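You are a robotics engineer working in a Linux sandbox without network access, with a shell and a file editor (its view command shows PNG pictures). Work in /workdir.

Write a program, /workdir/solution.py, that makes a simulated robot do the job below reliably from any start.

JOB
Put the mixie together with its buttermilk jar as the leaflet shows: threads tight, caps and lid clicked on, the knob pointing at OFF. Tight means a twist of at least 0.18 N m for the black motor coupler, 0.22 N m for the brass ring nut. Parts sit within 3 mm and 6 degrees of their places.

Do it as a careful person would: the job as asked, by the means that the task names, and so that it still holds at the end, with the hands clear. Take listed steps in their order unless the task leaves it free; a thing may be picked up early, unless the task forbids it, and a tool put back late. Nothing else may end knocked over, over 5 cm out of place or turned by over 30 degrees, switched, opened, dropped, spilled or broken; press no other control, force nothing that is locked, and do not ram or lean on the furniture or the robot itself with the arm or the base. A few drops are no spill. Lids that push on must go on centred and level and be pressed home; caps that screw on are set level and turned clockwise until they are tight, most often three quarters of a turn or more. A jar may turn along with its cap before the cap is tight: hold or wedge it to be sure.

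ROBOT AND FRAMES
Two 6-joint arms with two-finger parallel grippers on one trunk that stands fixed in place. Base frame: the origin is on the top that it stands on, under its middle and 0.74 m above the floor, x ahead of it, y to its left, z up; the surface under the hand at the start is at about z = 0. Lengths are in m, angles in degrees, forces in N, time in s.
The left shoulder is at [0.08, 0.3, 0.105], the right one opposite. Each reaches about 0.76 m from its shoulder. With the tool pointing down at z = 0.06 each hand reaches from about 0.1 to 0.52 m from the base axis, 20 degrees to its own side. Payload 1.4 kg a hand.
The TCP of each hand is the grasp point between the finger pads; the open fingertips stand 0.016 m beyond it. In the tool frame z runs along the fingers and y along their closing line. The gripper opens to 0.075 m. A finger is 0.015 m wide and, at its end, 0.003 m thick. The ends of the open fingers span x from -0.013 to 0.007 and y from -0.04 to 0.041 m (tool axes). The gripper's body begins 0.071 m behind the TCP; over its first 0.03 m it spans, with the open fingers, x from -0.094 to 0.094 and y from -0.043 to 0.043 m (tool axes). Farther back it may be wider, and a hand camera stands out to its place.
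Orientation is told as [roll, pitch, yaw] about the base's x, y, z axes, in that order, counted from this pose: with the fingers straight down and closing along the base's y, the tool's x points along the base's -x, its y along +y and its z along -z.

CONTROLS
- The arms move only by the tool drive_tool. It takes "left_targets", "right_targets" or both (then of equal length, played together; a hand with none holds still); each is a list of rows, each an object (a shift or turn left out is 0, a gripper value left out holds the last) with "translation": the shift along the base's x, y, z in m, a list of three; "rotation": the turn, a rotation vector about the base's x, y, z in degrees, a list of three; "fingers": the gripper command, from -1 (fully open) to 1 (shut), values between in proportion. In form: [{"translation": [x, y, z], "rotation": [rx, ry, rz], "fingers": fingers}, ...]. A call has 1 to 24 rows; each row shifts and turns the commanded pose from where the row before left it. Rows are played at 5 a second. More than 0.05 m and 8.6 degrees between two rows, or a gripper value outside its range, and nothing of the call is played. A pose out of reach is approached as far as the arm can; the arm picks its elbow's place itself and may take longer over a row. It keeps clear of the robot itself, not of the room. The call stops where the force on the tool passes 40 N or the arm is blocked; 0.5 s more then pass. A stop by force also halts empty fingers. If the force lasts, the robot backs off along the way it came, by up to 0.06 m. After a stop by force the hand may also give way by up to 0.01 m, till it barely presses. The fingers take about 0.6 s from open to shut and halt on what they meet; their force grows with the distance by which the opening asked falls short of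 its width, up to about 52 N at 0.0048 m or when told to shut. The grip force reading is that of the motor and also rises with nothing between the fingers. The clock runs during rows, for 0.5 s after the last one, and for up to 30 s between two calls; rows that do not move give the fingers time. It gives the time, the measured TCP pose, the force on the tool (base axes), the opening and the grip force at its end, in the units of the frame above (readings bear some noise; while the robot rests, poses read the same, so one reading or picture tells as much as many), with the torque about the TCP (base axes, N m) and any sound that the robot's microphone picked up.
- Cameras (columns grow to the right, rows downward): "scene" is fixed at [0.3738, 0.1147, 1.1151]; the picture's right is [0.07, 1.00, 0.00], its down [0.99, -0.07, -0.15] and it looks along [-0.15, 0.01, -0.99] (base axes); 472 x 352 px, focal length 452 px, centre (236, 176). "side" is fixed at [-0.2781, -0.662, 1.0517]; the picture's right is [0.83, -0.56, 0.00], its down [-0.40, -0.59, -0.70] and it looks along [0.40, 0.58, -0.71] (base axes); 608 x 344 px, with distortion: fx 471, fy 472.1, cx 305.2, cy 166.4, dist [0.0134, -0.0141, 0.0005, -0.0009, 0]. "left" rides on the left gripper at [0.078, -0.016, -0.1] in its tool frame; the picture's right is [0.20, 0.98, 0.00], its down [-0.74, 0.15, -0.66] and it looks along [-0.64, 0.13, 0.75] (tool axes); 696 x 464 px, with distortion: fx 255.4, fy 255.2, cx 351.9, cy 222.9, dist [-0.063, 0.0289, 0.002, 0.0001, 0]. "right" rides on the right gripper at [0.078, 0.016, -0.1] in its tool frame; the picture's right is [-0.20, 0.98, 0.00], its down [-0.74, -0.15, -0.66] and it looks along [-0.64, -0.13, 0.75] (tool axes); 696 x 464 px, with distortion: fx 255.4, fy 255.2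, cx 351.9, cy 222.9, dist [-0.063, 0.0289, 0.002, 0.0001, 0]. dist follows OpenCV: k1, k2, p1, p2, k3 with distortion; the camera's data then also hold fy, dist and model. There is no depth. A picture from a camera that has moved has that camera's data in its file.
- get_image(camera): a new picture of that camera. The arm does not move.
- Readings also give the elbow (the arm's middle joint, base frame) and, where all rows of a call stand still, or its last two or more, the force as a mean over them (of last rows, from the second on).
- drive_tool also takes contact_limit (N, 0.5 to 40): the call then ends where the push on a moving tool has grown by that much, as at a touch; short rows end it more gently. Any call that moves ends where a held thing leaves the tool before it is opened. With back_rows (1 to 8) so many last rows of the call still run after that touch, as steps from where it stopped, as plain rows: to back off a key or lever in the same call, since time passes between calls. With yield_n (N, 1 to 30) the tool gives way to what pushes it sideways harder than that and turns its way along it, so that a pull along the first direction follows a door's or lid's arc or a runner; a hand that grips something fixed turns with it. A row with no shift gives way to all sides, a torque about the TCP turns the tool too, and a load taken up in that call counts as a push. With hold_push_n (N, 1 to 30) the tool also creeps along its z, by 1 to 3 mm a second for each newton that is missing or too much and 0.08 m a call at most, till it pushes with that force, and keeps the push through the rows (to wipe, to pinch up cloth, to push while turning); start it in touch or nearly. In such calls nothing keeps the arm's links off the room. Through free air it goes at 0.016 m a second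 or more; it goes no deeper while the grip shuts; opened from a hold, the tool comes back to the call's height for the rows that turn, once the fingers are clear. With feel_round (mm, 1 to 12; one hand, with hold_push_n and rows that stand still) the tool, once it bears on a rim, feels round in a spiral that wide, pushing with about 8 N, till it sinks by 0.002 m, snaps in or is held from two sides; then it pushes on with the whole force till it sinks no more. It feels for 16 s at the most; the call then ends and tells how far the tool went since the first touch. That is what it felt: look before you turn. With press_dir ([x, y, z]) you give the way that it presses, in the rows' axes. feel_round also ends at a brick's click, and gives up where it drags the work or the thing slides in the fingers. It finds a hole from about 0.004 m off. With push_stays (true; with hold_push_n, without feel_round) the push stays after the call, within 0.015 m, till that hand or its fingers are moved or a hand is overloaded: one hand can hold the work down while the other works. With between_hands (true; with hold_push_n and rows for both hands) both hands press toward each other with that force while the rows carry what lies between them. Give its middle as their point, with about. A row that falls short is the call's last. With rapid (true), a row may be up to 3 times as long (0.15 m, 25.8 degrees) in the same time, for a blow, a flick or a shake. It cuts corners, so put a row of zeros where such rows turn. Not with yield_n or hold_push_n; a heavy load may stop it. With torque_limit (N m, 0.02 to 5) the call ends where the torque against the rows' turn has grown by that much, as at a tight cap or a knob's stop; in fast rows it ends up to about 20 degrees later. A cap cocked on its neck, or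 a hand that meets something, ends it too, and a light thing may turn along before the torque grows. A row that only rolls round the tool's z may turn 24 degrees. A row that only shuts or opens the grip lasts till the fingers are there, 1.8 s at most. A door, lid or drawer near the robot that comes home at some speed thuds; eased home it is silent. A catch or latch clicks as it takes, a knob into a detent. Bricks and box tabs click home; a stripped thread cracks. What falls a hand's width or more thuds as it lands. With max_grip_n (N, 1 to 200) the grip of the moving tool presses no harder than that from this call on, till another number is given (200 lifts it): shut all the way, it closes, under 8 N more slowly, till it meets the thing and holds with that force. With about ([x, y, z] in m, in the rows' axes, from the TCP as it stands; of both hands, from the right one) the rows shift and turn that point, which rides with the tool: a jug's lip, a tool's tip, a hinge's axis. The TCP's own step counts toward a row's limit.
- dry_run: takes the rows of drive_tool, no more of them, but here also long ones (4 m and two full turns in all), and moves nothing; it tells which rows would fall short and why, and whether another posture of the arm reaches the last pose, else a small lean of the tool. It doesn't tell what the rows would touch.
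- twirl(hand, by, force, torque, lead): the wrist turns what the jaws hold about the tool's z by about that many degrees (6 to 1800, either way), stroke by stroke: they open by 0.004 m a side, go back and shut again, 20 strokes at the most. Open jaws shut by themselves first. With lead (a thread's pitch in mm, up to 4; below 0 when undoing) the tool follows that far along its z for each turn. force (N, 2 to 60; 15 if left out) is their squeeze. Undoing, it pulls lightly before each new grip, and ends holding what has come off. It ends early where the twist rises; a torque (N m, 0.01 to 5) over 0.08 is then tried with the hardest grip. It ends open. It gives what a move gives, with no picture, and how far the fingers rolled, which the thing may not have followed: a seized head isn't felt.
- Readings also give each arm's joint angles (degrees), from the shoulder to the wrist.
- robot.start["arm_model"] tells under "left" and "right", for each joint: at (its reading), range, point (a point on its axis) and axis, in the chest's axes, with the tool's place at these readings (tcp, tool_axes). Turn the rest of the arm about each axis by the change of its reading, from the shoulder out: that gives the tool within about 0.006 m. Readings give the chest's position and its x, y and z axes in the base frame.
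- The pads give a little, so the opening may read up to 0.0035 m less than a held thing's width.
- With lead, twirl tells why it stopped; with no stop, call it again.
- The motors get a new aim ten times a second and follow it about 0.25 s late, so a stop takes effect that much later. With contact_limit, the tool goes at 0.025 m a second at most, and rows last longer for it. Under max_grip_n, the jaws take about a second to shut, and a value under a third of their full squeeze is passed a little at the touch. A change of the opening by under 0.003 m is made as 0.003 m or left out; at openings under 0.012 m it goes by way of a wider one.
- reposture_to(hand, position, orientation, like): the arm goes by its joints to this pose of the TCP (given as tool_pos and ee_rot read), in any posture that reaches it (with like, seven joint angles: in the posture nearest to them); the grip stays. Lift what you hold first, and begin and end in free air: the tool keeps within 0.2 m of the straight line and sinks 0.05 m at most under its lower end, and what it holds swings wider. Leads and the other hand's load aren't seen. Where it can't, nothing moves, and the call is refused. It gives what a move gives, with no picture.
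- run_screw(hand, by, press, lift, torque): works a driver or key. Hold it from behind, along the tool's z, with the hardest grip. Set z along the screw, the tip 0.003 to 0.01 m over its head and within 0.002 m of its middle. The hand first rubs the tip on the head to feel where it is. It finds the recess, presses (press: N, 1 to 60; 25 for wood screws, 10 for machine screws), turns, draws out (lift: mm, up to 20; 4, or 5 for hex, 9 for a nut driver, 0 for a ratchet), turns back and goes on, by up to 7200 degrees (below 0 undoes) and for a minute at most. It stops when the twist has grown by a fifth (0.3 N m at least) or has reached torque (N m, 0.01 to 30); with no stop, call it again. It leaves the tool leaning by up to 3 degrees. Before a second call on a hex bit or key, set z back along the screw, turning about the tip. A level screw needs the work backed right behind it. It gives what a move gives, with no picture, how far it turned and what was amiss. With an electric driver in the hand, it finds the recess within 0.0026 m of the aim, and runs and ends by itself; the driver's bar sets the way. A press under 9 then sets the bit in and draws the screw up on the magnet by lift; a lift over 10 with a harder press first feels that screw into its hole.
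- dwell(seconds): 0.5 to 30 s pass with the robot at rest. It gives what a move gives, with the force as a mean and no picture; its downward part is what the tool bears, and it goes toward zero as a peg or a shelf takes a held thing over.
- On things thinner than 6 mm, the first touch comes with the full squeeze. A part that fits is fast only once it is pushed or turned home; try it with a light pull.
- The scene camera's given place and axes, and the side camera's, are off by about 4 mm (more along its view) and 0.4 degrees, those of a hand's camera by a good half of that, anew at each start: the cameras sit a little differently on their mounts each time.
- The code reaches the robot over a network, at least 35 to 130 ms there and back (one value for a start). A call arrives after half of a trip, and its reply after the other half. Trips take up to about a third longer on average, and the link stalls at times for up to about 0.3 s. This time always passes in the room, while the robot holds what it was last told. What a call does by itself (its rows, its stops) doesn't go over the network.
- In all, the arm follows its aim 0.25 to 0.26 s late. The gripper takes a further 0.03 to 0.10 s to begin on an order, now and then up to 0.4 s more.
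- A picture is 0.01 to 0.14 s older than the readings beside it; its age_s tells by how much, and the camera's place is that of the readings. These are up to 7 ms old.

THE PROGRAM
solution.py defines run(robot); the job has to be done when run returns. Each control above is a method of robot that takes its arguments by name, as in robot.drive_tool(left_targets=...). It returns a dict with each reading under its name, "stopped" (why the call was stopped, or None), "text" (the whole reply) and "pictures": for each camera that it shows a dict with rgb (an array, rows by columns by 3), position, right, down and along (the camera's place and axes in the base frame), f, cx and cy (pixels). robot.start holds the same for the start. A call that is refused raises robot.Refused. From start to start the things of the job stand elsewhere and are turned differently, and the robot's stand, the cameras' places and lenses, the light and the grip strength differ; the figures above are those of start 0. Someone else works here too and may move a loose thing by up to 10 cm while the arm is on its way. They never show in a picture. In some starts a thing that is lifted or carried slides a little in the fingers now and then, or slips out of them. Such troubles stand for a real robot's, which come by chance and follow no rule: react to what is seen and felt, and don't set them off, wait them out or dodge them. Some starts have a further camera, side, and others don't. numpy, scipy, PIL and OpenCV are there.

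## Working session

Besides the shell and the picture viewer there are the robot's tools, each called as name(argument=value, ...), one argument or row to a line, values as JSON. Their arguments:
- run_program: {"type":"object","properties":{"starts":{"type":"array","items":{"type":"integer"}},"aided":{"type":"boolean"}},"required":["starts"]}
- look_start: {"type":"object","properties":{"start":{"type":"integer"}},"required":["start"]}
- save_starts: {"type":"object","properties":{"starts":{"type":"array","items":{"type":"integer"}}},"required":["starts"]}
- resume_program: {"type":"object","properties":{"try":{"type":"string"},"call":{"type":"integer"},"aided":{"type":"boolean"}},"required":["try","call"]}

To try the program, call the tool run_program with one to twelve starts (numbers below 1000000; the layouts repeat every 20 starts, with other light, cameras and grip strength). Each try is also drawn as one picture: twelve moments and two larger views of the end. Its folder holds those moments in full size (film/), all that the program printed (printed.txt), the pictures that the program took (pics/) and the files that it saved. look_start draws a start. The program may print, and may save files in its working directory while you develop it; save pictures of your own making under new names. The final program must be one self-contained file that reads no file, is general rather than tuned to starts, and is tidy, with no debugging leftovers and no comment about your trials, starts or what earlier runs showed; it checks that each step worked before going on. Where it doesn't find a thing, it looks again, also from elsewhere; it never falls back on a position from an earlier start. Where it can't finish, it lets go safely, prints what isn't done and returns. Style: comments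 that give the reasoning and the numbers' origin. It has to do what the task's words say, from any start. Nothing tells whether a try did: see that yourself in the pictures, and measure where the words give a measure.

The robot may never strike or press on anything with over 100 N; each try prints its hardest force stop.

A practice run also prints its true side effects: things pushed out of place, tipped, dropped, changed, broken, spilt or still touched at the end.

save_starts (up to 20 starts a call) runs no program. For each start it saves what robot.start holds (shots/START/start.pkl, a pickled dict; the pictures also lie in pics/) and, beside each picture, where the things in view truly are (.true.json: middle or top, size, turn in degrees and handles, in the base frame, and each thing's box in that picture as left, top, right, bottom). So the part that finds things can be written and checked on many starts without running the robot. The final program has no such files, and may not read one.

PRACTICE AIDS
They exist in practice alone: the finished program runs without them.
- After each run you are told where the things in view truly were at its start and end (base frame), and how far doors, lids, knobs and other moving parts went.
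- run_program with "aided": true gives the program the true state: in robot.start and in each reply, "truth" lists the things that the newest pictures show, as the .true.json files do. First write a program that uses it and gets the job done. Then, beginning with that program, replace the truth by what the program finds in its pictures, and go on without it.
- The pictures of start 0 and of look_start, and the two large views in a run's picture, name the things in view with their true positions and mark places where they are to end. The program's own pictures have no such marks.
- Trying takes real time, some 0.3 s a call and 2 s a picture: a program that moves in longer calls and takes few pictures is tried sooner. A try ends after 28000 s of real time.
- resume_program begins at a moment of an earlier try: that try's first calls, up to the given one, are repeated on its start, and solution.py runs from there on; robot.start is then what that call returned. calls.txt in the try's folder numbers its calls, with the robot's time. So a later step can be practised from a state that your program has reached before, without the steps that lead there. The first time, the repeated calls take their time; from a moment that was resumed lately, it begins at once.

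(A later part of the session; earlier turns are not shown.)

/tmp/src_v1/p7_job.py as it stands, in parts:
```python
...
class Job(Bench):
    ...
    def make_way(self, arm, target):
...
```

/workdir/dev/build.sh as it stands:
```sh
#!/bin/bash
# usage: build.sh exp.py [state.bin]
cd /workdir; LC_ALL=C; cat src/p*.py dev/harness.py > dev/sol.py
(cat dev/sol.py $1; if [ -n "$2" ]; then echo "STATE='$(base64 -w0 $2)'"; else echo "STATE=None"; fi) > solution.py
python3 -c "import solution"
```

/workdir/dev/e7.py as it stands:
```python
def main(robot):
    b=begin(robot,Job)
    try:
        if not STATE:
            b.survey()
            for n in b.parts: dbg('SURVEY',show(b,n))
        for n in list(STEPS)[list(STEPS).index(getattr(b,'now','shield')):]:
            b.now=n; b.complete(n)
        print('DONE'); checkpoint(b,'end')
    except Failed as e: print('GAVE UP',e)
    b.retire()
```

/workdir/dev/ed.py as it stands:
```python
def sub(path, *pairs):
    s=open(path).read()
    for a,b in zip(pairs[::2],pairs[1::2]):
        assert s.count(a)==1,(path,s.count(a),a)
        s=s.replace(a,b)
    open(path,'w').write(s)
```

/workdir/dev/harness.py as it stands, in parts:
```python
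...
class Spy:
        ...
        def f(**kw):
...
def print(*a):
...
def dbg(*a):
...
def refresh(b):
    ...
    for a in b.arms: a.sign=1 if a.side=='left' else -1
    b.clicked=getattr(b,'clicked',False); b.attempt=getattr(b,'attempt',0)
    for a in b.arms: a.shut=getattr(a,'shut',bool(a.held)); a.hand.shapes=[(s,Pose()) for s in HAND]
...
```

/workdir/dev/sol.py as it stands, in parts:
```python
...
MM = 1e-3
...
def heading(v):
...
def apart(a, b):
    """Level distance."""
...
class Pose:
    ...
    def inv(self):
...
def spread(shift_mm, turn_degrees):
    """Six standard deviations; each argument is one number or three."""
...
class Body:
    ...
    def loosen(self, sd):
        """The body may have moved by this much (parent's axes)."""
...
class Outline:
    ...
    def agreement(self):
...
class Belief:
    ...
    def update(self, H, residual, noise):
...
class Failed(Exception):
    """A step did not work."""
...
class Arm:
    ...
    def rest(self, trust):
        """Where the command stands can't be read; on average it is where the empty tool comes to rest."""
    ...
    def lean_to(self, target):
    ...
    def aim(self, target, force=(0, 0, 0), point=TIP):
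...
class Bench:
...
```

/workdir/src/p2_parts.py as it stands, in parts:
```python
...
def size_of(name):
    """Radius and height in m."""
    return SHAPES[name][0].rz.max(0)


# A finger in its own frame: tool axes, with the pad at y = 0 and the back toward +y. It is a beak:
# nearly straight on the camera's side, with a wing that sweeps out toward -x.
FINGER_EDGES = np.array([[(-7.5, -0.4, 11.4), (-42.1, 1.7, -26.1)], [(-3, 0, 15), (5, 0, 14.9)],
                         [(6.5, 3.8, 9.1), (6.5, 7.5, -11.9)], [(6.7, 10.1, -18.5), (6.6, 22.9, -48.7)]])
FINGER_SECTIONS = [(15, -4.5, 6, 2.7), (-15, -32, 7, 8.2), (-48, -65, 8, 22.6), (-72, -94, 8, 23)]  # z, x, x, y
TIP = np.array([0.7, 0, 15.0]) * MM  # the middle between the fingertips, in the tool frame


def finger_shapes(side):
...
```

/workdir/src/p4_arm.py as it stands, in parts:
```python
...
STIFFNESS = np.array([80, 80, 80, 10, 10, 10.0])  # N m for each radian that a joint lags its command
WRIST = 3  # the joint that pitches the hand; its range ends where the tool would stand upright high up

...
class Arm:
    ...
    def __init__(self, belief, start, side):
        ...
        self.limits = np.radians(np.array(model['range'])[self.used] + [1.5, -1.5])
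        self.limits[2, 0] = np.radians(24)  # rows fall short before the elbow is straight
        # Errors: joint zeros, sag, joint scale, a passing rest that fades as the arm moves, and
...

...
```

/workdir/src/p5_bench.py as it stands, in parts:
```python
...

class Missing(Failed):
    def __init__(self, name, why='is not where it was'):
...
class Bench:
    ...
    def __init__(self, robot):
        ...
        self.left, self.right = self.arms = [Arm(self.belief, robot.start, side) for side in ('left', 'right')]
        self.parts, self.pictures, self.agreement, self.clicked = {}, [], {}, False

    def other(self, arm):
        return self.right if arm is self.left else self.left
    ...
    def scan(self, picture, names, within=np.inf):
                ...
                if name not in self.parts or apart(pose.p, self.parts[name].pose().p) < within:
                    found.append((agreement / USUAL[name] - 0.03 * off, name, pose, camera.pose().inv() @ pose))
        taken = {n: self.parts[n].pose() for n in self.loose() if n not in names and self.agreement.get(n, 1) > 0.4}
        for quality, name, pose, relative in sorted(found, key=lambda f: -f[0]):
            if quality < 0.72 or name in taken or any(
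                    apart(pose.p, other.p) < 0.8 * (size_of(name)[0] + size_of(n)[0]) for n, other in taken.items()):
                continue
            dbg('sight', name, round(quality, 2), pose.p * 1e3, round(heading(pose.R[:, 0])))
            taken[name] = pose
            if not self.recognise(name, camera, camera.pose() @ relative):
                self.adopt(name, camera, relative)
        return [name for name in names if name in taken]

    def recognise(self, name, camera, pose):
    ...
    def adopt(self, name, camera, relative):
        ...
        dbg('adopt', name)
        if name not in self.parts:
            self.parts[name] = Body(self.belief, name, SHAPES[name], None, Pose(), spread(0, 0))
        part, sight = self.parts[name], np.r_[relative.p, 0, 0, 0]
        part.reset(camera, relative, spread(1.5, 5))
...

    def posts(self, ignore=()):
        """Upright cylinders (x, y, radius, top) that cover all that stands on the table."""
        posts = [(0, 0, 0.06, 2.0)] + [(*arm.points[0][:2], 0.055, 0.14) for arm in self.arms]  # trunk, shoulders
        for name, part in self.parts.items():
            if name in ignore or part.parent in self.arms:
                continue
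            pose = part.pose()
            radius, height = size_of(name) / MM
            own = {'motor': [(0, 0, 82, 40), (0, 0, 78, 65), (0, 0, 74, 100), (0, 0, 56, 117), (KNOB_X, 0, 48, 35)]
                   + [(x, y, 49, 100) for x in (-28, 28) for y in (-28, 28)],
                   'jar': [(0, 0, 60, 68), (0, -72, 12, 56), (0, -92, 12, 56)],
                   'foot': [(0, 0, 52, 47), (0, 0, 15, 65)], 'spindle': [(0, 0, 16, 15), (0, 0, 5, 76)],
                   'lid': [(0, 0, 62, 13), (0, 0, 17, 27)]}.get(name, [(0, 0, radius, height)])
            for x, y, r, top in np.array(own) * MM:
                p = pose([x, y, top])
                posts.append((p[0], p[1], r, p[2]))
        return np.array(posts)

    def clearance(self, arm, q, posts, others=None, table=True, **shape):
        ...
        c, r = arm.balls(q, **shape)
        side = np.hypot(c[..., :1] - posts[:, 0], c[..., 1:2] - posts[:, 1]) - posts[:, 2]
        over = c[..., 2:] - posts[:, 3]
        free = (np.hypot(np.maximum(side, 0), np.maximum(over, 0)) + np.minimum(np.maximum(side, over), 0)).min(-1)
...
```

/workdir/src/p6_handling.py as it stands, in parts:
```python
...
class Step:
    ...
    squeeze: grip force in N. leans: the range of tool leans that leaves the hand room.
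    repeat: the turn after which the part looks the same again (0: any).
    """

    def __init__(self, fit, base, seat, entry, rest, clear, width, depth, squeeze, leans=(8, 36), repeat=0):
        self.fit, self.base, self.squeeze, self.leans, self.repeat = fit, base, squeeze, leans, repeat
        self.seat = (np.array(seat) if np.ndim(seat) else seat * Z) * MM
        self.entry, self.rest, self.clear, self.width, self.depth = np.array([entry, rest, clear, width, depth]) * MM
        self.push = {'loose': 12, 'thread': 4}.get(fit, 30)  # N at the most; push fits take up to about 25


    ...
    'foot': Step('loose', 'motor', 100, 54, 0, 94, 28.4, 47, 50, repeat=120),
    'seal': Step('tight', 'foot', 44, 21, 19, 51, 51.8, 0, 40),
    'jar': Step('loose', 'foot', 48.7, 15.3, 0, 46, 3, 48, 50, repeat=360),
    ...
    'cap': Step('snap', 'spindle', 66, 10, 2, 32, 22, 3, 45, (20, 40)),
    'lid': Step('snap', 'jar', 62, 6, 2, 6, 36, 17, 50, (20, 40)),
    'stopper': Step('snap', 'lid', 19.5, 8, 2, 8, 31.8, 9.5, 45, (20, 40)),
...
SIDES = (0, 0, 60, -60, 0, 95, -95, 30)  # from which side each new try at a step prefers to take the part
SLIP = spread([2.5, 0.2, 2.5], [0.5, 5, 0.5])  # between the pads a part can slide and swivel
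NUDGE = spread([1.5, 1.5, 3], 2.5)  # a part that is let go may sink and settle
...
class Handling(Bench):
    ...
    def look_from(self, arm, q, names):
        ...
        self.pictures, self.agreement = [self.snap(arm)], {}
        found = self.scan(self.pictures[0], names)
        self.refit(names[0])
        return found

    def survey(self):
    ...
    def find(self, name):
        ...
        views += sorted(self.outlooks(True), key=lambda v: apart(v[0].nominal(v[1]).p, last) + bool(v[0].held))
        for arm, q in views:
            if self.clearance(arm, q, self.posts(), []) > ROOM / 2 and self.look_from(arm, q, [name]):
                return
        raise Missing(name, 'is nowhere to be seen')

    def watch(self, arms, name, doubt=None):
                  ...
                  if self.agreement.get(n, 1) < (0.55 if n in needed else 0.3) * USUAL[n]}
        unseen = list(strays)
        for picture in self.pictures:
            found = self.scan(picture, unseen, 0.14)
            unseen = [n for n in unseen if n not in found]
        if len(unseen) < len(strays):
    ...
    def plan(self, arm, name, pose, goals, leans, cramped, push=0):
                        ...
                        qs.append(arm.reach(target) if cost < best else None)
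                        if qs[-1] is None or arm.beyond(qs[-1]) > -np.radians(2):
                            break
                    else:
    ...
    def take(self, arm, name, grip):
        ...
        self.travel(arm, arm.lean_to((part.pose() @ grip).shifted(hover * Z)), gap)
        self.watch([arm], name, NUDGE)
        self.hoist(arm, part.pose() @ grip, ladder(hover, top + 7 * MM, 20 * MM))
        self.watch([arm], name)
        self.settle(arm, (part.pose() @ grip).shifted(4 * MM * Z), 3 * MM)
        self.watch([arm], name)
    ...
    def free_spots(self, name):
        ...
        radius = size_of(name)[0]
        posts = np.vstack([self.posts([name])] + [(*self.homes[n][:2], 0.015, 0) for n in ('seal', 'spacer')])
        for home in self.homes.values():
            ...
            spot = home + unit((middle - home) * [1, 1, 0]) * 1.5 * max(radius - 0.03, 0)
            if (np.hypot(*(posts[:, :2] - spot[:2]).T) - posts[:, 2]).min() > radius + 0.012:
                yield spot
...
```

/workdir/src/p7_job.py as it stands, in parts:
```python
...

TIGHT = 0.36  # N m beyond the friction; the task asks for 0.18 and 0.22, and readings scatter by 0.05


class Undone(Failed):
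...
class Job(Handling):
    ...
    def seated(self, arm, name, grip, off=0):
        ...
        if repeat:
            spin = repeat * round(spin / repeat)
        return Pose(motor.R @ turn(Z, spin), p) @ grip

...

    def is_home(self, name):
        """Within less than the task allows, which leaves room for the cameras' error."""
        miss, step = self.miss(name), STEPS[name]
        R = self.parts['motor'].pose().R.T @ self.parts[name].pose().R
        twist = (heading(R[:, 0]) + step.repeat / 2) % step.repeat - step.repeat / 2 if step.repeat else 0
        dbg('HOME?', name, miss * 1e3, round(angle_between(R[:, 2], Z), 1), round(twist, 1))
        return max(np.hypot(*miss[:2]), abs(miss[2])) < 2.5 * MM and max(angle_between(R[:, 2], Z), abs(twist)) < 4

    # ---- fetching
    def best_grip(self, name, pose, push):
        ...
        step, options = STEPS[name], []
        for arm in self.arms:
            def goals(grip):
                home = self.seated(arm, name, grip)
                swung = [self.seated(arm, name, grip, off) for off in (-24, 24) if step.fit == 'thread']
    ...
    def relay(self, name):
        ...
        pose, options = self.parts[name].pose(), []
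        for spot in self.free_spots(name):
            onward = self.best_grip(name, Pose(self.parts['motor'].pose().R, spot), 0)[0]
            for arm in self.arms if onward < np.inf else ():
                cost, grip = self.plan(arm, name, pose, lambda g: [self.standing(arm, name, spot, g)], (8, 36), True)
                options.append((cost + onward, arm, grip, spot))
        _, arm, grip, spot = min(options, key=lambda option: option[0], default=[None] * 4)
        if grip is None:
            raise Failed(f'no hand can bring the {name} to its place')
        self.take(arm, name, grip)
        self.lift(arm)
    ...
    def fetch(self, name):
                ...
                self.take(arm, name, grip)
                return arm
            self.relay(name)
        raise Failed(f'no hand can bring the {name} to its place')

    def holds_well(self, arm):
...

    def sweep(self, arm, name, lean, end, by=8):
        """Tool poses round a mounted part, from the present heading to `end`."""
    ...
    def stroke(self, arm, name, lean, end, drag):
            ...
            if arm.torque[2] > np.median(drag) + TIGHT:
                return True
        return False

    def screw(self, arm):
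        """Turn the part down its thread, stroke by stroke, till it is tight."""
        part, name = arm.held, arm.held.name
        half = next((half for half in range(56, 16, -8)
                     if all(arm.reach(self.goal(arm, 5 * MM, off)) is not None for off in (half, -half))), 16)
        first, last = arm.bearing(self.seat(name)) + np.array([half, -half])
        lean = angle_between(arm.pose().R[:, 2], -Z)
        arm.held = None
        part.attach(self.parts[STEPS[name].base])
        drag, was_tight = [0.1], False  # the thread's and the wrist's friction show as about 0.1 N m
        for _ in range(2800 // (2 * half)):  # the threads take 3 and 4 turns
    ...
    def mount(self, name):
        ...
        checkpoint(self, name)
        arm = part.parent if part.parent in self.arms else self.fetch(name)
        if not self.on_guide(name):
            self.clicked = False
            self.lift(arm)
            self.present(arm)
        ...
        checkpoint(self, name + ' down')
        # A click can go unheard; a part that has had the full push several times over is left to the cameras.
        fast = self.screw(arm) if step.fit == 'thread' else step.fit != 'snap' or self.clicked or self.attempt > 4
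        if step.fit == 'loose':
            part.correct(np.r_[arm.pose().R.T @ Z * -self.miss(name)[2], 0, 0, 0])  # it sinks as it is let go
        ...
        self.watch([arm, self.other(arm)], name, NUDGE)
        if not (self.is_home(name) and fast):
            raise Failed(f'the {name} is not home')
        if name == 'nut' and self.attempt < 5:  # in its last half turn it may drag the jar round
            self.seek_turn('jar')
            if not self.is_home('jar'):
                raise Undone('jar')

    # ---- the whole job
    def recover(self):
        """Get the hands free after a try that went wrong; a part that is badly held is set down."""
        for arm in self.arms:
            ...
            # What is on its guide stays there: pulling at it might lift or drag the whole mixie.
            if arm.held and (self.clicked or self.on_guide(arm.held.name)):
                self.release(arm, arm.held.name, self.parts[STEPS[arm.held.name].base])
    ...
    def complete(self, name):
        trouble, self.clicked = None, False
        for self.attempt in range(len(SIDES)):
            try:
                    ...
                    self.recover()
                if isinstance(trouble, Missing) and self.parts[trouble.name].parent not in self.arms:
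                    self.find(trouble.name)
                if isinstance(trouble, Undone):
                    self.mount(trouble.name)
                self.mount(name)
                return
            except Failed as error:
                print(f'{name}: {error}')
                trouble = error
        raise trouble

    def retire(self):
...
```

```bash
cd /workdir && cp -r src old/src_020 && cat > /tmp/e.py <<'E'
import sys; sys.path.insert(0,'dev')
from ed import sub
sub('src/p5_bench.py',
"""        self.parts, self.pictures, self.agreement, self.clicked = {}, [], {}, False
""",
"""        self.parts, self.pictures, self.agreement, self.clicked = {}, [], {}, False
        self.trust = dict.fromkeys(SHAPES, 0.0)  # quality of the best sighting at the place believed; 1 is usual
""",
"""        taken = {n: self.parts[n].pose() for n in self.loose() if n not in names and self.agreement.get(n, 1) > 0.4}
        for quality, name, pose, relative in sorted(found, key=lambda f: -f[0]):
            if quality < 0.72 or name in taken or any(
                    apart(pose.p, other.p) < 0.8 * (size_of(name)[0] + size_of(n)[0]) for n, other in taken.items()):
                continue
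            dbg('sight', name, round(quality, 2), pose.p * 1e3, round(heading(pose.R[:, 0])))
            taken[name] = pose
            if not self.recognise(name, camera, camera.pose() @ relative):
                self.adopt(name, camera, relative)
        return [name for name in names if name in taken]
""",
"""        seen = []
        for quality, name, relative in sorted(found, key=lambda f: -f[0]):
            # A peg or a corner of the motor can look like a part: the better sighting keeps a name or a place.
            pose = camera.pose() @ relative
            rivals = [n for n in self.loose()
                      if n != name and room_at(pose.p, self.posts_of(n)) < 0.6 * size_of(name)[0]]
            if name in seen or quality < max([0.72] + [self.trust[n] for n in rivals]):
                continue
            dbg('sight', name, round(quality, 2), pose.p * 1e3, round(heading(pose.R[:, 0])), rivals)
            if not self.recognise(name, camera, pose):
                if quality < self.trust[name]:
                    continue
                self.adopt(name, camera, relative)
            self.trust.update(dict.fromkeys(rivals, 0.0), **{name: max(quality, self.trust[name])})
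            seen.append(name)
        return seen
""",
"name, pose, camera.pose().inv() @ pose))", "name, camera.pose().inv() @ pose))",
"""    def posts(self, ignore=()):
        \"\"\"Upright cylinders (x, y, radius, top) that cover all that stands on the table.\"\"\"
        posts = [(0, 0, 0.06, 2.0)] + [(*arm.points[0][:2], 0.055, 0.14) for arm in self.arms]  # trunk, shoulders
        for name, part in self.parts.items():
            if name in ignore or part.parent in self.arms:
                continue
            pose = part.pose()
            radius, height = size_of(name) / MM
            own = {'motor': [(0, 0, 82, 40), (0, 0, 78, 65), (0, 0, 74, 100), (0, 0, 56, 117), (KNOB_X, 0, 48, 35)]
                   + [(x, y, 49, 100) for x in (-28, 28) for y in (-28, 28)],
                   'jar': [(0, 0, 60, 68), (0, -72, 12, 56), (0, -92, 12, 56)],
                   'foot': [(0, 0, 52, 47), (0, 0, 15, 65)], 'spindle': [(0, 0, 16, 15), (0, 0, 5, 76)],
                   'lid': [(0, 0, 62, 13), (0, 0, 17, 27)]}.get(name, [(0, 0, radius, height)])
            for x, y, r, top in np.array(own) * MM:
                p = pose([x, y, top])
                posts.append((p[0], p[1], r, p[2]))
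        return np.array(posts)
""",
"""    def posts_of(self, name):
        \"\"\"Upright cylinders (x, y, top, radius) that cover a part.\"\"\"
        posts = np.array(POSTS[name]) * MM
        return np.c_[self.parts[name].pose()(posts[:, :3]), posts[:, 3]]

    def posts(self, ignore=()):
        \"\"\"The same for the robot's trunk and shoulders and all that stands on the table.\"\"\"
        own = [(0, 0, 2.0, 0.06)] + [(*arm.points[0][:2], 0.14, 0.055) for arm in self.arms]
        return np.vstack(own + [self.posts_of(name) for name, part in self.parts.items()
                                if name not in ignore and part.parent not in self.arms])
""",
"""c[..., 1:2] - posts[:, 1]) - posts[:, 2]
        over = c[..., 2:] - posts[:, 3]""",
"""c[..., 1:2] - posts[:, 1]) - posts[:, 3]
        over = c[..., 2:] - posts[:, 2]""",
"""class Missing(Failed):""",
"""def room_at(spot, posts):
    return (np.hypot(*(posts[:, :2] - spot[:2]).T) - posts[:, 3]).min()


class Missing(Failed):""")
sub('src/p2_parts.py',
"""    return SHAPES[name][0].rz.max(0)

""",
"""    return SHAPES[name][0].rz.max(0)


# Upright cylinders (x, y, top, radius) that cover each part.
POSTS = {name: [(0, 0, *size_of(name)[::-1] / MM)] for name in SHAPES}
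POSTS.update(
    motor=[(0, 0, 40, 82), (0, 0, 65, 78), (0, 0, 100, 74), (0, 0, 117, 56), (KNOB_X, 0, 35, 48)]
    + [(x, y, 100, 49) for x in (-28, 28) for y in (-28, 28)],
    jar=[(0, 0, 68, 60), (0, -72, 56, 12), (0, -92, 56, 12)], foot=[(0, 0, 47, 52), (0, 0, 65, 15)],
    spindle=[(0, 0, 15, 16), (0, 0, 76, 5)], lid=[(0, 0, 13, 62), (0, 0, 27, 17)])
""",
"""TIP = np.array([0.7, 0, 15.0]) * MM  # the middle between the fingertips, in the tool frame
""",
"""TIP = np.array([0.7, 0, 15.0]) * MM  # the middle between the fingertips, in the tool frame
HEEL = np.array([4.0, 0, 15.8]) * MM  # their corner that touches first when the tool leans outward
""")
sub('src/p6_handling.py',
"""    repeat: the turn after which the part looks the same again (0: any).
    \"\"\"

    def __init__(self, fit, base, seat, entry, rest, clear, width, depth, squeeze, leans=(8, 36), repeat=0):
""",
"""    repeat: the turn after which the part looks the same again (0: any).
    span: the gap at which both fingertips stand on the part's top, to press it.
    \"\"\"

    def __init__(self, fit, base, seat, entry, rest, clear, width, depth, squeeze, leans=(8, 36), repeat=0, span=5):
""",
"""        self.push = {'loose': 12, 'thread': 4}.get(fit, 30)  # N at the most; push fits take up to about 25
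""",
"""        self.span = span * MM
        self.push = {'loose': 12, 'thread': 4}.get(fit, 20)  # N at the most; beyond 20 the pads slide down the part
""",
"Step('tight', 'foot', 44, 21, 19, 51, 51.8, 0, 40)", "Step('tight', 'foot', 43.3, 21.7, 19.7, 52, 51.8, 0, 40, span=37)",
"6, 36, 17, 50, (20, 40))", "6, 36, 17, 50, (20, 40), span=24.5)",
"""        found = self.scan(self.pictures[0], names)
        self.refit(names[0])
        return found
""",
"""        self.scan(self.pictures[0], names)
        self.refit(names[0])
""",
"""            if name not in self.parts:
                self.find(name)
""",
"""            if self.trust[name] < SURE:
                self.find(name)
""",
"""        for arm, q in views:
            if self.clearance(arm, q, self.posts(), []) > ROOM / 2 and self.look_from(arm, q, [name]):
                return
        raise Missing(name, 'is nowhere to be seen')
""",
"""        self.trust[name] = 0.0
        for arm, q in views:
            if self.trust[name] < SURE + 0.03 * self.attempt and self.clearance(arm, q, self.posts(), []) > ROOM / 2:
                self.look_from(arm, q, [name])
        if not self.trust[name]:
            raise Missing(name, 'is nowhere to be seen')
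""",
"""        unseen = list(strays)
""",
"""        unseen = list(strays)
        self.trust.update({n: 0.0 if n in strays else max(self.trust[n], self.agreement.get(n, 0) / USUAL[n])
                           for n in self.loose()})
""",
"""SLIP = spread(""", """SURE = 0.88  # nineteen in twenty true sightings are better than this
SLIP = spread(""",
"""                        if qs[-1] is None or arm.beyond(qs[-1]) > -np.radians(2):
""",
"""                        # Near full stretch, a few millimetres more take many degrees of the elbow.
                        if qs[-1] is None or arm.beyond(qs[-1]) > -np.radians(2) or qs[-1][ELBOW] < np.radians(35):
""",
"""        self.watch([arm], name, NUDGE)
        self.hoist(arm, part.pose() @ grip, ladder""",
"""        self.watch([arm], name, NUDGE)
        if part.parent is None and name not in self.agreement:
            raise Missing(name, 'is out of sight')
        self.hoist(arm, part.pose() @ grip, ladder""",
"""[(*self.homes[n][:2], 0.015, 0) for n""", """[(*self.homes[n], 0.015) for n""",
"""            if (np.hypot(*(posts[:, :2] - spot[:2]).T) - posts[:, 2]).min() > radius + 0.012:""",
"""            if room_at(spot, posts) > radius + 0.012:""")
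sub('src/p4_arm.py',"WRIST = 3 ","ELBOW = 2\nWRIST = 3 ","self.limits[2, 0] =","self.limits[ELBOW, 0] =")
sub('dev/harness.py',"b.clicked=getattr","b.trust=getattr(b,'trust',dict.fromkeys(SHAPES,1.0)); b.clicked=getattr")
E
python3 /tmp/e.py; grep -n 'posts\[' src/*.py; dev/at 020_start14 'CHECKPOINT stopper' 2 40 170; cat dev/plan.py
```

```text
src/p5_bench.py:15:    return (np.hypot(*(posts[:, :2] - spot[:2]).T) - posts[:, 3]).min()
src/p5_bench.py:153:        return np.c_[self.parts[name].pose()(posts[:, :3]), posts[:, 3]]
src/p5_bench.py:164:        side = np.hypot(c[..., :1] - posts[:, 0], c[..., 1:2] - posts[:, 1]) - posts[:, 3]
src/p5_bench.py:165:        over = c[..., 2:] - posts[:, 2]
HOME? lid [0.1 -0.1 -0.7] 0.3 0
CHECKPOINT stopper 726 t 1306.9 real 2130
grip stopper right 4 38
727 r n14 [79.5 -259 -195.6] [-49.2 -26.6 -10.3] [-0.27] -> [408.4 -270.1 80.5] [4.1 -40.6 1.3] F[1.9 -0.1 0.0] T[0.05 0.04 0.0] g47.9/0.1
look 728 stop:0.79 fing:0.92 | stopper [407.7 -277.1 3.8] tilt[0.2 0.3] yaw 1.7 TRUE [420 -270 4] top 25 tilt 0 yaw -5.0
729 r n4 [-0.2 1.1 -23.9] [-0.1 0.1 0.3] -> [408.3 -269.4 59.9] [3.8 -41.1 1.6] F[-0.4 0.4 0.9] T[0.03 0.03 -0.02] g47.9/0.0
look 730 stop:0.83 fing:0.93 | stopper [407.7 -277.2 3.8] tilt[0.2 0.3] yaw 1.7 TRUE [420 -270 4] top 25 tilt 0 yaw -5.0
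731 r n6 [-0.1 0.7 -14.6] [0 0 0.1] -> [408.9 -267.6 46.3] [3.6 -41.1 1.9] F[0.0 -0.7 0.5] T[0.03 -0.01 -0.02] g47.9/0.1
settle [0.7 -0.9 -3.9] [-0 0.3 0.1]
look 732 stop:0.86 fing:0.93 | stopper [407.7 -277.2 3.8] tilt[0.2 0.3] yaw 1.7 TRUE [420 -270 4] top 25 tilt 0 yaw -5.0
733 r n6 [0.5 -1.7 -5] [0 0 -0.2] -> [409.4 -269.6 41.4] [3.5 -41.2 1.8] F[-0.3 0.5 0.4] T[0.05 0.03 0.0] g47.9/0.2
settle [0.4 -0.3 -2.9] [0.1 0.3 0]
734 r n6 [0.7 -0.2 -2.2] [0.1 0.2 0] -> [411.2 -270.2 38.8] [3.4 -41.1 1.7] F[-1.1 -0.3 1.0] T[0.03 -0.02 0.01] g47.9/0.1
settle [-1 0.1 0] [0.1 0.2 0.1]
735 r n6 [-0.8 0.1 0] [0.1 0.2 0.1] -> [410.9 -269.8 38.8] [3.7 -40.8 1.6] F[-0.2 0.4 0.4] T[-0.05 0.04 0.03] g47.9/0.0
settle [-0.4 -0.3 0.2] [-0 -0.1 0.1]
736 r n4 [0 0 0] [0 0 0] {'max_grip_n': 45} [1.0] -> [410.7 -270.6 37.9] [3.6 -40.8 1.6] F[0.2 0.6 1.3] T[-0.04 0.05 -0.01] g30.3/44.6
737 r n7 [0.9 -0.4 35] [-0 -0.1 -0.1] -> [409.5 -270.2 68.1] [3.7 -40.3 1.6] F[-0.1 -0.2 -1.4] T[0.0 -0.06 0.03] g30.3/45.5
look 738 stop:0.90 fing:0.96 | stopper [405.6 -277.5 33] tilt[1 0] yaw 1.4 TRUE [418 -271 34] top 55 tilt 0 yaw -6.0
739 l n24 [-100.6 420.1 -63.4] [-3.8 7.8 86.1] -> [246.8 523.3 214.3] [2.5 -21.6 48.8] F[3.8 2.9 3.6] T[-0.07 0.05 0.13] g45.9/0.2
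740 l n2 [0 0 0] [0 0 0] -> [246.7 523.3 214.2] [2.6 -21.6 48.8] F[0.3 -0.2 1.8] T[-0.01 0.06 0.02] g45.9/0.1
741 r n24 [-76.7 370.6 228.1] [1.5 -3.8 51.2] -> [332.8 98.5 300.1] [4.6 -45.7 52.1] F[-0.7 0.2 0.5] T[-0.02 -0.01 -0.02] g30.3/45.3
742 r n1 [0 0 0] [0 0 0] -> [332.8 98.5 300] [4.6 -45.7 52.1] F[0.6 0.3 -0.4] T[0.02 -0.01 -0.01] g30.3/45.1
look 743 stop:0.87 lid:0.59 fing:0.93 | stopper [339 95.1 263.4] tilt[-2.1 -3.4] yaw 52.3 rel [-0.5 -0.7 263.6] TRUE [345 100 261] top 285 tilt 5 yaw 45.0
744 l n24 [65.8 -341.7 66] [-36 -21.9 -43.5] [-1.0] -> [312 183.5 279.3] [-43.6 -16.8 23.5] F[-1.9 -1.1 -4.0] T[0.05 -0.01 0.07] g75.1/0.1
745 l n2 [0 0 0] [0 0 0] -> [311.5 183 279.6] [-43.8 -16.8 23.4] F[1.3 0.4 1.1] T[0.06 -0.01 0.02] g75.1/0.0
look 747 stop:0.85 lid:0.57 fing:0.89 jar:0.80 foot:0.72 moto:0.79 | stopper [338.8 95.2 263.2] tilt[-2 -3.4] yaw 52.2 rel [-0.7 -0.6 263.4] TRUE [345 100 261] top 285 ti
748 r n5 [2.9 -0.1 -15.6] [-3 2.1 -0.3] -> [335.1 99.7 283.5] [4.5 -41.9 52.2] F[-2.8 -3.5 -3.6] T[0.01 -0.04 0.01] g30.3/45.2
look 750 stop:0.81 jar:0.61 lid:0.66 fing:0.88 foot:0.72 moto:0.79 | stopper [338.3 95.3 246.3] tilt[0.4 -0.2] yaw 52.4 rel [-1.1 -0.5 246.5] TRUE [345 100 246] top 267 t
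import sys; sys.path.insert(0,'/workdir/dev')
from c1 import *
sol.dbg=lambda *a:None
for s in map(int,sys.argv[1:]):
    b=bench(s,Job); t0=time.time(); out=[]
    for n,t in truth(s).items(): b.add(n,true_pose(t),spread(1,1))
    b.homes={n:b.parts[n].pose().p for n in STEPS}
    for n,st in STEPS.items():
        c,arm,g=b.best_grip(n,b.parts[n].pose(),.6*st.push); r=''
        if g is None:
            b.take=lambda a,n,g:out.append(f'[{a.side[0]}{angle_between(g.R[:,2],-Z):.0f}'); b.lift=lambda a:0
            def sd(a,sp): b.parts[n].local=Pose(None,sp[0]); out.append(f'{(sp[0][:2]*1e3).round()}]')
            b.set_down=sd
            try: b.relay(n)
            except Failed as e: out.append(str(e))
            c,arm,g=b.best_grip(n,b.parts[n].pose(),.6*st.push)
        if g is not None:
            h=b.seated(arm,n,g); p=b.parts[n].pose()@g; q=arm.reach(h)
            out.append(f"{n[:4]}:{arm.side[0]}{angle_between(g.R[:,2],-Z):.0f} o{wrap(tool_yaw(p)-arm.bearing(p.p)):.0f}/{wrap(tool_yaw(h)-arm.bearing(h.p)):.0f} F{min(arm.strength(q),99):.0f} c{b.clearance(arm,arm.reach(p) if n!='knob' else q,b.posts([n]),[],table=False,gap=st.width+.012)*1e3:.0f}")
        b.parts[n].reset(b.parts[st.base],Pose(None,st.seat),spread(1,1))
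    print(s,round(time.time()-t0),' '.join(out))
```

```bash
cd /workdir && for r in runs/019_* runs/020_*; do echo -n "$(basename $r): "; grep -A1 'heard: snap' $r/calls.log | grep 'lower' | sed -E 's/.*\] //' | tr '\n' ';'; echo -n ' seal: '; awk '/CHECKPOINT seal over/{f=1} /CHECKPOINT seal down/{f=0} f&&/lower/' $r/calls.log | sed -E 's/.* (\S+) *\] /\1:/; s/ /:/' | tr '\n' ' ' | cut -c1-150; echo; done; python3 dev/tr.py jar runs/019_* runs/020_* 2>&1 | cut -c1-150 | tail -22
```

```text
019_start0: 20 20;20 19;20 19;12 16; seal: 19.3:0:2 19.2:0:3 17.9:4:6 16.7:8:7 14.3:12:12 5.1:16:12 -2.2:16:15 -2.6:16:18 15.1:0:0 10.2:0:0 5.1:0:0 0.2:0:0 

019_start1: 16 18;20 20;16 17;16 21; seal: 19.:0:1 18.8:0:3 17.4:4:7 15.6:8:10 10.7:12:12 5.5:12:11 0.3:12:11 -2.3:12:13 

019_start19: 12 13;20 20;20 20;16 20; seal: 18.8:0:1 18.5:0:2 16.8:4:6 14.9:8:10 10.5:12:12 4.5:12:10 -1.2:12:11 -3.9:12:14 

019_start2: 16 18;24 23;20 19;12 16; seal: 17.7:0:2 17.6:0:4 16.6:4:7 14.9:8:10 9.8:12:12 3.4:12:11 -1.4:12:13 -1.6:12:15 

019_start3: 16 16;20 20;20 20;20 24; seal: 18.9:0:3 18.7:0:4 17.2:4:7 13.7:8:9 9.6:8:9 6.6:8:8 5.:8:8 -1.:12:11 -1.8:12:15 

019_start4: 12 15;20 19;20 20;20 23; seal: 18.5:0:2 18.4:0:3 17.6:4:6 16.4:8:11 15.6:12:13 12.5:16:14 8.2:16:16 4.2:16:15 0.6:16:16 -1.9:16:17 -2.4:20:22 -4.5:24:26 

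019_start5:  seal: 
019_start8:  seal: 
020_start10: 16 18;16 18;16 19; seal: 18.2:0:2 18.:0:4 15.:4:6 8.3:8:8 1.4:8:7 -0.8:8:10 

020_start12:  seal: 18.4:0:4 18.2:0:4 16.9:4:7 15.6:8:9 13.1:12:12 9.9:12:13 5.7:12:12 1.3:12:12 -1.3:12:14 -1.4:12:14 -1.6:16:18 -2.3:20:22 -4.5:24:24 

020_start13: 20 19;20 20; seal: 19.4:0:1 19.1:0:4 18.:4:6 16.6:8:10 14.7:12:12 3.8:16:13 -1.5:16:17 -1.7:16:17 -1.8:20:22 -3.7:24:24 -6.4:28:26 

020_start14: 16 17;20 20; seal: 19.1:0:0 19.1:0:3 17.9:4:6 16.7:8:3 15.6:12:13 11.5:16:14 6.:16:14 0.8:16:16 -2.7:16:16 

020_start15: 16 18;20 19;16 18;12 15; seal: 17.8:0:2 17.7:0:3 16.9:4:5 16.3:8:10 14.6:12:12 9.7:16:14 4.4:16:14 -1.5:16:14 -3.2:16:16 

020_start16: 20 22;16 16;20 21;16 19; seal: 18.6:0:2 18.5:0:3 18.:4:7 17.1:8:10 15.5:12:12 10.4:16:14 3.:16:14 -1.3:16:15 -1.7:16:18 -2.3:20:21 -3.8:24:24 -6.9:28:28 

020_start17:  seal: 
020_start18: 12 12;20 20;16 16;12 16; seal: 18.6:0:3 18.6:0:2 17.3:4:7 15.6:8:12 12.:12:12 5.7:12:12 1.2:12:12 -2.1:12:14 

020_start25: 16 18;20 21;12 13;16 21; seal: 18.9:0:2 18.7:0:2 17.1:4:7 15.9:8:10 14.:12:13 6.5:16:12 -2.:16:16 -3.2:16:19 

020_start28:  seal: 18.5:0:2 18.7:0:-1 17.6:4:5 16.:8:8 11.9:12:12 7.5:12:11 1.5:12:10 -2.8:12:12 

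020_start6:  seal: 18.5:0:3 18.5:0:3 17.7:4:7 15.8:8:10 12.5:12:11 8.5:12:12 4.1:12:12 -0.7:12:12 -1.7:12:14 

020_start7: 16 17;16 17;16 18;12 15; seal: 19.:0:3 18.8:0:4 17.2:4:8 16.:8:10 12.2:12:13 9.5:12:14 6.8:12:14 3.9:12:13 1.2:12:13 -1.9:12:14 

Traceback (most recent call last):
  File "/workdir/dev/tr.py", line 12, in <module>
    for l in looks(run):
             ~~~~~^^^^^
  File "/workdir/dev/tr.py", line 4, in looks
    d=sorted(glob.glob(f'/workdir/runs/{run}*'))[0]
      ~~~~~~~~~~~~~~~~~~~~~~~~~~~~~~~~~~~~~~~~~~^^^
IndexError: list index out of range
```

```bash
cd /workdir && cat > /tmp/e.py <<'E'
import sys; sys.path.insert(0,'dev')
from ed import sub
sub('src/p6_handling.py',".get(fit, 20)  # N at the most; beyond 20 the pads slide down the part",".get(fit, 24)  # N at the most; beyond that the pads slide down the part")
sub('src/p7_job.py',
"""readings scatter by 0.05
""",
"""readings scatter by 0.05
FIRM = 34  # N; push fits take up to about 25
""",
"""    def is_home(self, name):
        \"\"\"Within less than the task allows, which leaves room for the cameras' error.\"\"\"
        miss, step = self.miss(name), STEPS[name]
        R = self.parts['motor'].pose().R.T @ self.parts[name].pose().R
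        twist = (heading(R[:, 0]) + step.repeat / 2) % step.repeat - step.repeat / 2 if step.repeat else 0
        dbg('HOME?', name, miss * 1e3, round(angle_between(R[:, 2], Z), 1), round(twist, 1))
        return max(np.hypot(*miss[:2]), abs(miss[2])) < 2.5 * MM and max(angle_between(R[:, 2], Z), abs(twist)) < 4
""",
"""    def engaged(self, name):
        \"\"\"Beside its guide a part would be over 10 mm off the axis, so it is on it, however badly.\"\"\"
        miss = self.miss(name)
        return np.hypot(*miss[:2]) < 10 * MM and miss[2] < STEPS[name].entry - 1.5 * MM

    def twist(self, name):
        \"\"\"By how many degrees the part is turned from the way that the leaflet shows.\"\"\"
        R, repeat = self.parts['motor'].pose().R.T @ self.parts[name].pose().R, STEPS[name].repeat
        return (heading(R[:, 0]) + repeat / 2) % repeat - repeat / 2 if repeat else 0

    def is_home(self, name):
        \"\"\"Within less than the task allows, which leaves room for the cameras' error. Nothing can sit too low.\"\"\"
        miss, tilt = self.miss(name), angle_between(self.parts[name].pose().R[:, 2], Z)
        dbg('HOME?', name, miss * 1e3, round(tilt, 1), round(self.twist(name), 1))
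        near = max(np.hypot(*miss[:2]), miss[2], -0.6 * miss[2]) < 2.5 * MM
        return near and tilt < 4 and abs(self.twist(name)) < 4.5
""",
"""            spin = repeat * round(spin / repeat)
""",
"""            spin = repeat * round(spin / repeat) + 1.5 * (name == 'jar')  # the nut drags the jar clockwise
""",
"""        if grip is None:
            raise Failed(f'no hand can bring the {name} to its place')
""",
"""        if grip is None:
            raise Missing(name, 'is out of both hands\\' reach')
""",
"""                return arm
            self.relay(name)
""",
"""                return arm
            if not self.engaged(name):
                self.relay(name)
""",
"""    def sweep(self, arm""",
"""    def press(self, name):
        \"\"\"Push a part home from above with the fingertips, where the pads could not hold it hard enough.\"\"\"
        step, part, height = STEPS[name], self.parts[name], size_of(name)[1]
        raised = part.pose().shifted((height - step.depth) * Z)
        options = [(*self.plan(arm, name, raised, lambda g: [raised @ g], step.leans, False, FIRM), arm)
                   for arm in self.arms]
        _, grip, arm = min(options, key=lambda option: option[0])
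        if grip is None:
            raise Failed(f'no hand can press the {name}')

        def over(rise):
            R = (raised @ grip).R
            return Pose(R, part.pose()(height * Z) + rise * Z - R @ HEEL)

        self.make_way(arm, over(0))
        self.travel(arm, arm.lean_to(over(self.headroom(arm, over(0), 0.02, gap=step.span))), step.span)
        self.watch([arm], name)
        self.hoist(arm, over(0), [12 * MM])
        self.watch([arm], name)
        self.settle(arm, over(3 * MM), MM, HEEL)
        push = 0
        for push in ladder(0, FIRM, 4):
            off = arm.pose()(HEEL) - over(0)(HEEL)
            dbg('press', off * 1e3, round(push), arm.force)
            # Unread, the arm gives by up to 0.55 mm for each N; more than that, and the tips have slid off.
            if self.clicked or np.linalg.norm(off) > (6 + 0.55 * push) * MM:
                break
            self.drive(arm, [arm.aim(over(min(off[2], 0)), -push * Z, HEEL)], step=4 * MM)
        self.drive(arm, [arm.aim(over(0), -push / 3 * Z, HEEL), arm.aim(over(2 * MM))], step=7 * MM)
        self.rise(arm, 0.02)
        self.watch([arm, self.other(arm)], name, NUDGE)

    def sweep(self, arm""",
"""    def screw(self, arm):
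""",
"""    def regrip(self, arm, name, lean, end):
        \"\"\"Open, swing round the part to the heading `end`, look, and clamp it again.\"\"\"
        self.slide(arm, [arm.pose()], gap=STEPS[name].width + 5 * MM)
        way = self.sweep(arm, name, lean, end)
        self.settle(arm, way[-1], 1.6 * MM, approach=way, hop=3 * MM)
        arm.rest(0.15)
        self.parts[name].loosen(spread([0.1, 0.1, 0.7], 0.3))
        self.parts[STEPS[name].base].loosen(spread([0.1, 0.1, 0.03], [0.03, 0.03, 0.3]))
        self.look([arm, self.other(arm)], name)
        self.clamp(arm, name)

    def slacken(self, arm, name, lean, first, last):
        \"\"\"Undo the part by a good half turn.\"\"\"
        for _ in range(int(200 / (first - last)) + 1):
            self.regrip(arm, name, lean, last)
            self.slide(arm, self.sweep(arm, name, lean, first), max_grip_n=48)

    def screw(self, arm):
""",
"""                return True
            was_tight = tight
            self.slide(arm, [arm.pose()], gap=STEPS[name].width + 5 * MM)
            back = self.sweep(arm, name, lean, first)
            self.settle(arm, back[-1], 1.6 * MM, approach=back, hop=3 * MM)
            arm.rest(0.15)
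            part.loosen(spread([0.1, 0.1, 0.7], 0.3))
            self.parts[STEPS[name].base].loosen(spread([0.1, 0.1, 0.03], [0.03, 0.03, 0.3]))
            self.look([arm, self.other(arm)], name)
            self.clamp(arm, name)
        return False
""",
"""                return True
            was_tight = tight
            self.regrip(arm, name, lean, first)
            if tight and name == 'nut' and self.attempt < 5:  # in its last half turn it may drag the jar round
                self.seek_turn('jar')
                if abs(self.twist('jar')) > 4.5:
                    self.slacken(arm, name, lean, first, last)
                    raise Undone('jar')
            if tight and self.miss(name)[2] > 2.5 * MM:
                self.slacken(arm, name, lean, first, last)
                raise Failed(f'the {name} is cocked on its thread')
        return False
""",
"""        arm = part.parent if part.parent in self.arms else self.fetch(name)
        if not self.on_guide(name):
            self.clicked = False
""",
"""        arm = part.parent if part.parent in self.arms else self.fetch(name)
        if not self.engaged(name):
            self.clicked = False
""",
"""        # A click can go unheard; a part that has had the full push several times over is left to the cameras.
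        fast = self.screw(arm) if step.fit == 'thread' else step.fit != 'snap' or self.clicked or self.attempt > 4
""",
"""        if step.fit == 'thread' and not self.screw(arm):
            raise Failed(f'the {name} does not come tight')
""",
"""        if not (self.is_home(name) and fast):
            raise Failed(f'the {name} is not home')
        if name == 'nut' and self.attempt < 5:  # in its last half turn it may drag the jar round
            self.seek_turn('jar')
            if not self.is_home('jar'):
                raise Undone('jar')
""",
"""        if self.on_guide(name) and {'snap': not self.clicked, 'tight': self.miss(name)[2] > 1.8 * MM}.get(step.fit):
            self.press(name)
        if step.fit == 'snap' and not self.clicked:
            raise Failed(f'the {name} has not clicked')
        if not self.is_home(name):
            raise Failed(f'the {name} is not home')
""",
"(self.clicked or self.on_guide(arm.held.name))", "(self.clicked or self.engaged(arm.held.name))",
"""        for arm in self.arms:
            if arm.held and not self.holds_well(arm):
""",
"""        for arm in self.arms:
            if arm.held and (self.attempt % 3 == 2 or not self.holds_well(arm)):
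""",
"""a part that is badly held is set down.""", """a part whose grip won't do is set down.""",
"""        trouble, self.clicked = None, False
""", """        to_do, trouble, self.clicked = [name], None, False
""",
"""                if isinstance(trouble, Missing) and self.parts[trouble.name].parent not in self.arms:
                    self.find(trouble.name)
                if isinstance(trouble, Undone):
                    self.mount(trouble.name)
                self.mount(name)
                return
""",
"""                if isinstance(trouble, Missing) and self.parts[trouble.name].parent not in self.arms:
                    self.find(trouble.name)
                while to_do:
                    self.mount(to_do[-1])
                    to_do.pop()
                return
""",
"""                trouble = error
""",
"""                trouble = error
                to_do += [error.name] if isinstance(error, Undone) else []
""")
E
python3 /tmp/e.py; grep -n 'def ladder' -A6 src/p1_geom.py; dev/build.sh dev/e7.py; (python3 dev/plan.py 0 1 2 3 4 5 6 7 8 9 > /tmp/pl1.txt 2>&1 & python3 dev/plan.py 10 11 12 13 14 15 16 17 18 19 > /tmp/pl2.txt 2>&1; wait); cat /tmp/pl1.txt /tmp/pl2.txt | sed -E 's/ shie.* cap:/ cap:/' | cut -c1-260; grep -o '[a-z]*:[lr][0-9]* o[^ ]* F[0-9]* c[0-9]* \[\|the [a-z]* is out\|no hand[a-z ]*' /tmp/pl?.txt
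```

```text
46:def ladder(start, end, step=8 * MM):
47-    """Even steps from `start`, which is left out, to `end`."""
48-    return np.linspace(start, end, int(abs(end - start) / step) + 2)[1:]
49-
50-
51-def angle_between(a, b):
52-    return float(np.degrees(np.arccos(np.clip(unit(a) @ unit(b), -1, 1))))
Still running in the background as job /tmp/bash_jobs.1000/77df689f6d25 (pid 6793).
```

```bash
cd /workdir; cat /tmp/bash_jobs.1000/77df689f6d25/rc 2>/dev/null; ps aux | grep plan.py | head -3 | cut -c1-150; cat /tmp/pl1.txt /tmp/pl2.txt | sed -E 's/ shie.* cap:/ cap:/' | cut -c1-260; env | grep -i thread
```

```text
agent     6925  0.0  0.0   4320  2668 ?        S    18:39   0:00 grep plan.py
0 87 cap:l38 o0/-0 F88 c39 lid:l28 o15/0 F72 c21 [r8 [242. -65.]] stop:l28 o0/0 F53 c47 knob:l36 o-15/34 F99 c14
1 86 cap:l36 o0/-0 F89 c39 lid:l26 o0/0 F86 c23 [r8 [226. -63.]] stop:l26 o0/0 F62 c47 knob:l34 o-15/46 F99 c14
2 84 cap:l36 o0/0 F90 c39 lid:l28 o15/0 F76 c24 [r8 [ 237. -142.]] stop:l26 o0/-0 F59 c40 knob:l36 o-15/25 F99 c15
3 94 cap:l36 o0/0 F90 c39 lid:l28 o15/0 F76 c17 [r8 [ 234. -142.]] stop:l26 o0/0 F59 c40 knob:l36 o-15/36 F99 c14
4 33 cap:l38 o-0/0 F85 c39 lid:l30 o15/0 F72 c19 stop:r38 o0/-0 F45 c51 knob:l36 o-15/34 F99 c13
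5 34 cap:r20 o0/-0 F99 c51 lid:r26 o0/0 F63 c49 stop:r28 o0/0 F45 c50 knob:l36 o-15/29 F99 c6
6 94 cap:l36 o0/0 F91 c39 lid:l26 o15/0 F82 c26 [r8 [236. -61.]] stop:l26 o0/0 F57 c47 knob:l36 o-15/30 F99 c14
7 91 cap:l36 o0/0 F90 c39 lid:l26 o15/0 F85 c20 [r8 [ 229. -141.]] stop:l26 o0/0 F61 c40 knob:l34 o-15/38 F99 c17
8 33 cap:r20 o0/0 F99 c51 lid:r26 o0/-0 F57 c50 stop:r28 o0/-0 F41 c50 knob:l8 o-105/-65 F99 c5
9 87 cap:l38 o0/0 F83 c37 lid:l30 o0/0 F72 c18 [r8 [ 242. -145.]] stop:l26 o0/0 F63 c39 knob:l36 o-15/37 F99 c14
```

```bash
cd /workdir && sleep 100; cat /tmp/pl2.txt | sed -E 's/ shie.* cap:/ cap:/' | cut -c1-260; grep -c . /tmp/pl2.txt; sed -E 's/ cap:.*//' /tmp/pl?.txt | grep '\[' | cut -c1-400; grep -c 'grip stopper' runs/019_*/calls.log runs/020_*/calls.log | tr '\n' ' ' | sed 's/runs.//g; s/.calls.log//g'
```

```text
10 83 cap:l38 o-0/0 F85 c39 lid:l30 o15/0 F72 c20 [r8 [ 242. -145.]] stop:l26 o0/-0 F62 c39 knob:l36 o-15/49 F99 c16
11 81 cap:l38 o0/0 F84 c39 lid:l30 o0/-0 F72 c19 [r8 [ 242. -145.]] stop:l26 o0/0 F63 c40 knob:l36 o-15/31 F99 c14
12 84 cap:l36 o0/0 F90 c39 lid:l26 o15/0 F83 c19 [r8 [234. -61.]] stop:l26 o0/-0 F59 c47 knob:l36 o-15/37 F99 c13
13 94 cap:l38 o0/0 F88 c39 lid:l30 o0/0 F70 c24 [r8 [236. -70.]] stop:l26 o0/0 F52 c46 knob:l36 o-15/37 F99 c14
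14 94 cap:l36 o0/0 F91 c39 lid:l28 o15/0 F75 c25 [r8 [233. -58.]] stop:l26 o0/0 F57 c47 knob:l34 o0/47 F99 c16
15 90 cap:l36 o0/0 F88 c39 lid:l26 o15/0 F87 c21 [r8 [235. -58.]] stop:l26 o0/0 F62 c47 knob:l36 o-15/40 F99 c15
16 93 cap:l36 o0/0 F90 c39 lid:l26 o0/0 F82 c21 [r8 [227. -67.]] stop:l26 o0/0 F58 c47 knob:l36 o-15/41 F99 c14
17 85 cap:l36 o0/0 F90 c39 lid:l26 o15/0 F83 c16 [r8 [229. -68.]] stop:l26 o0/0 F59 c46 knob:l36 o-15/35 F99 c15
18 34 cap:l38 o0/0 F85 c39 lid:l30 o15/0 F72 c19 stop:r38 o0/0 F43 c51 knob:l34 o-15/49 F99 c14
19 93 cap:l38 o0/0 F87 c39 lid:l28 o0/0 F74 c26 [r8 [242. -65.]] stop:l26 o0/0 F54 c46 knob:l36 o-15/49 F99 c17
10
019_start0:2 019_start1:2 019_start19:2 019_start2:2 019_start3:1 019_start4:2 019_start5:0 019_start8:0 020_start10:1 020_start12:0 020_start13:0 020_start14:1 020_start15:2 020_start16:2 020_start17:0 020_start18:1 020_start25:1 020_start28:0 020_start6:0 020_start7:2 
```

```bash
cd /workdir && grep -oh 'heard: [^|]*' runs/*/calls.log | sort | uniq -c; cat > /tmp/e.py <<'E'
import sys; sys.path.insert(0,'dev')
from ed import sub
sub('src/p7_job.py',
"""        for spot in self.free_spots(name):
            onward = self.best_grip(name, Pose(self.parts['motor'].pose().R, spot), 0)[0]
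            for arm in self.arms if onward < np.inf else ():
                cost, grip = self.plan(arm, name, pose, lambda g: [self.standing(arm, name, spot, g)], (8, 36), True)
                options.append((cost + onward, arm, grip, spot))
        _, arm, grip, spot = min(options, key=lambda option: option[0], default=[None] * 4)
        if grip is None:
            raise Missing(name, 'is out of both hands\\' reach')
""",
"""        between = np.array([0.2, 0, 0])  # both hands reach best just ahead of the trunk
        for spot in sorted(self.free_spots(name), key=lambda spot: apart(spot, between)):
            onward = self.best_grip(name, Pose(self.parts['motor'].pose().R, spot), 0)[0]
            for arm in self.arms if onward < np.inf else ():
                cost, grip = self.plan(arm, name, pose, lambda g: [self.standing(arm, name, spot, g)], (8, 36), True)
                options += [(cost + onward, arm, grip, spot)] if grip else []
            if len(options) > 1:
                break
        if not options:
            raise Missing(name, 'is out of both hands\\' reach')
        _, arm, grip, spot = min(options, key=lambda option: option[0])
""",
"""could not hold it hard enough.\"\"\"
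""", """could not hold it hard enough.

        Tells whether it had the full push.
        \"\"\"
""",
"""        self.watch([arm, self.other(arm)], name, NUDGE)

    def sweep""", """        self.watch([arm, self.other(arm)], name, NUDGE)
        return push == FIRM

    def sweep""",
"""        if self.on_guide(name) and {'snap': not self.clicked, 'tight': self.miss(name)[2] > 1.8 * MM}.get(step.fit):
            self.press(name)
        if step.fit == 'snap' and not self.clicked:
            raise Failed(f'the {name} has not clicked')
        if not self.is_home(name):
            raise Failed(f'the {name} is not home')
""",
"""        proud = {'snap': not self.clicked, 'tight': self.miss(name)[2] > 1.8 * MM}.get(step.fit)
        pressed = proud and self.on_guide(name) and self.press(name)
        if not self.is_home(name):
            raise Failed(f'the {name} is not home')
        if step.fit == 'snap' and not self.clicked:
            if not pressed or self.attempt < 3:
                raise Failed(f'the {name} has not clicked')
            print(f'The {name} was pressed hard several times and looks home, but no click was heard.')
""")
E
python3 /tmp/e.py; cat > dev/e9.py <<'E'
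for _n in ('cap','lid','stopper','knob'): STEPS[_n].push=5
E
cat dev/e7.py >> dev/e9.py; grep 'CHECKPOINT' runs/020_start15/calls.log | tail -14 | awk '{print $3,$4,$5}' | tr '\n' ';'; dev/build.sh dev/e7.py runs/020_start6/state_406.bin
```

```text
     50 heard: snap
      5 heard: snap 
whipper down 627;cap 631 t;cap over 657;cap down 669;lid 673 t;lid over 700;lid down 712;stopper 716 t;stopper over 764;stopper down 776;knob 780 t;knob over 808;knob down 819;end 823 t;
```

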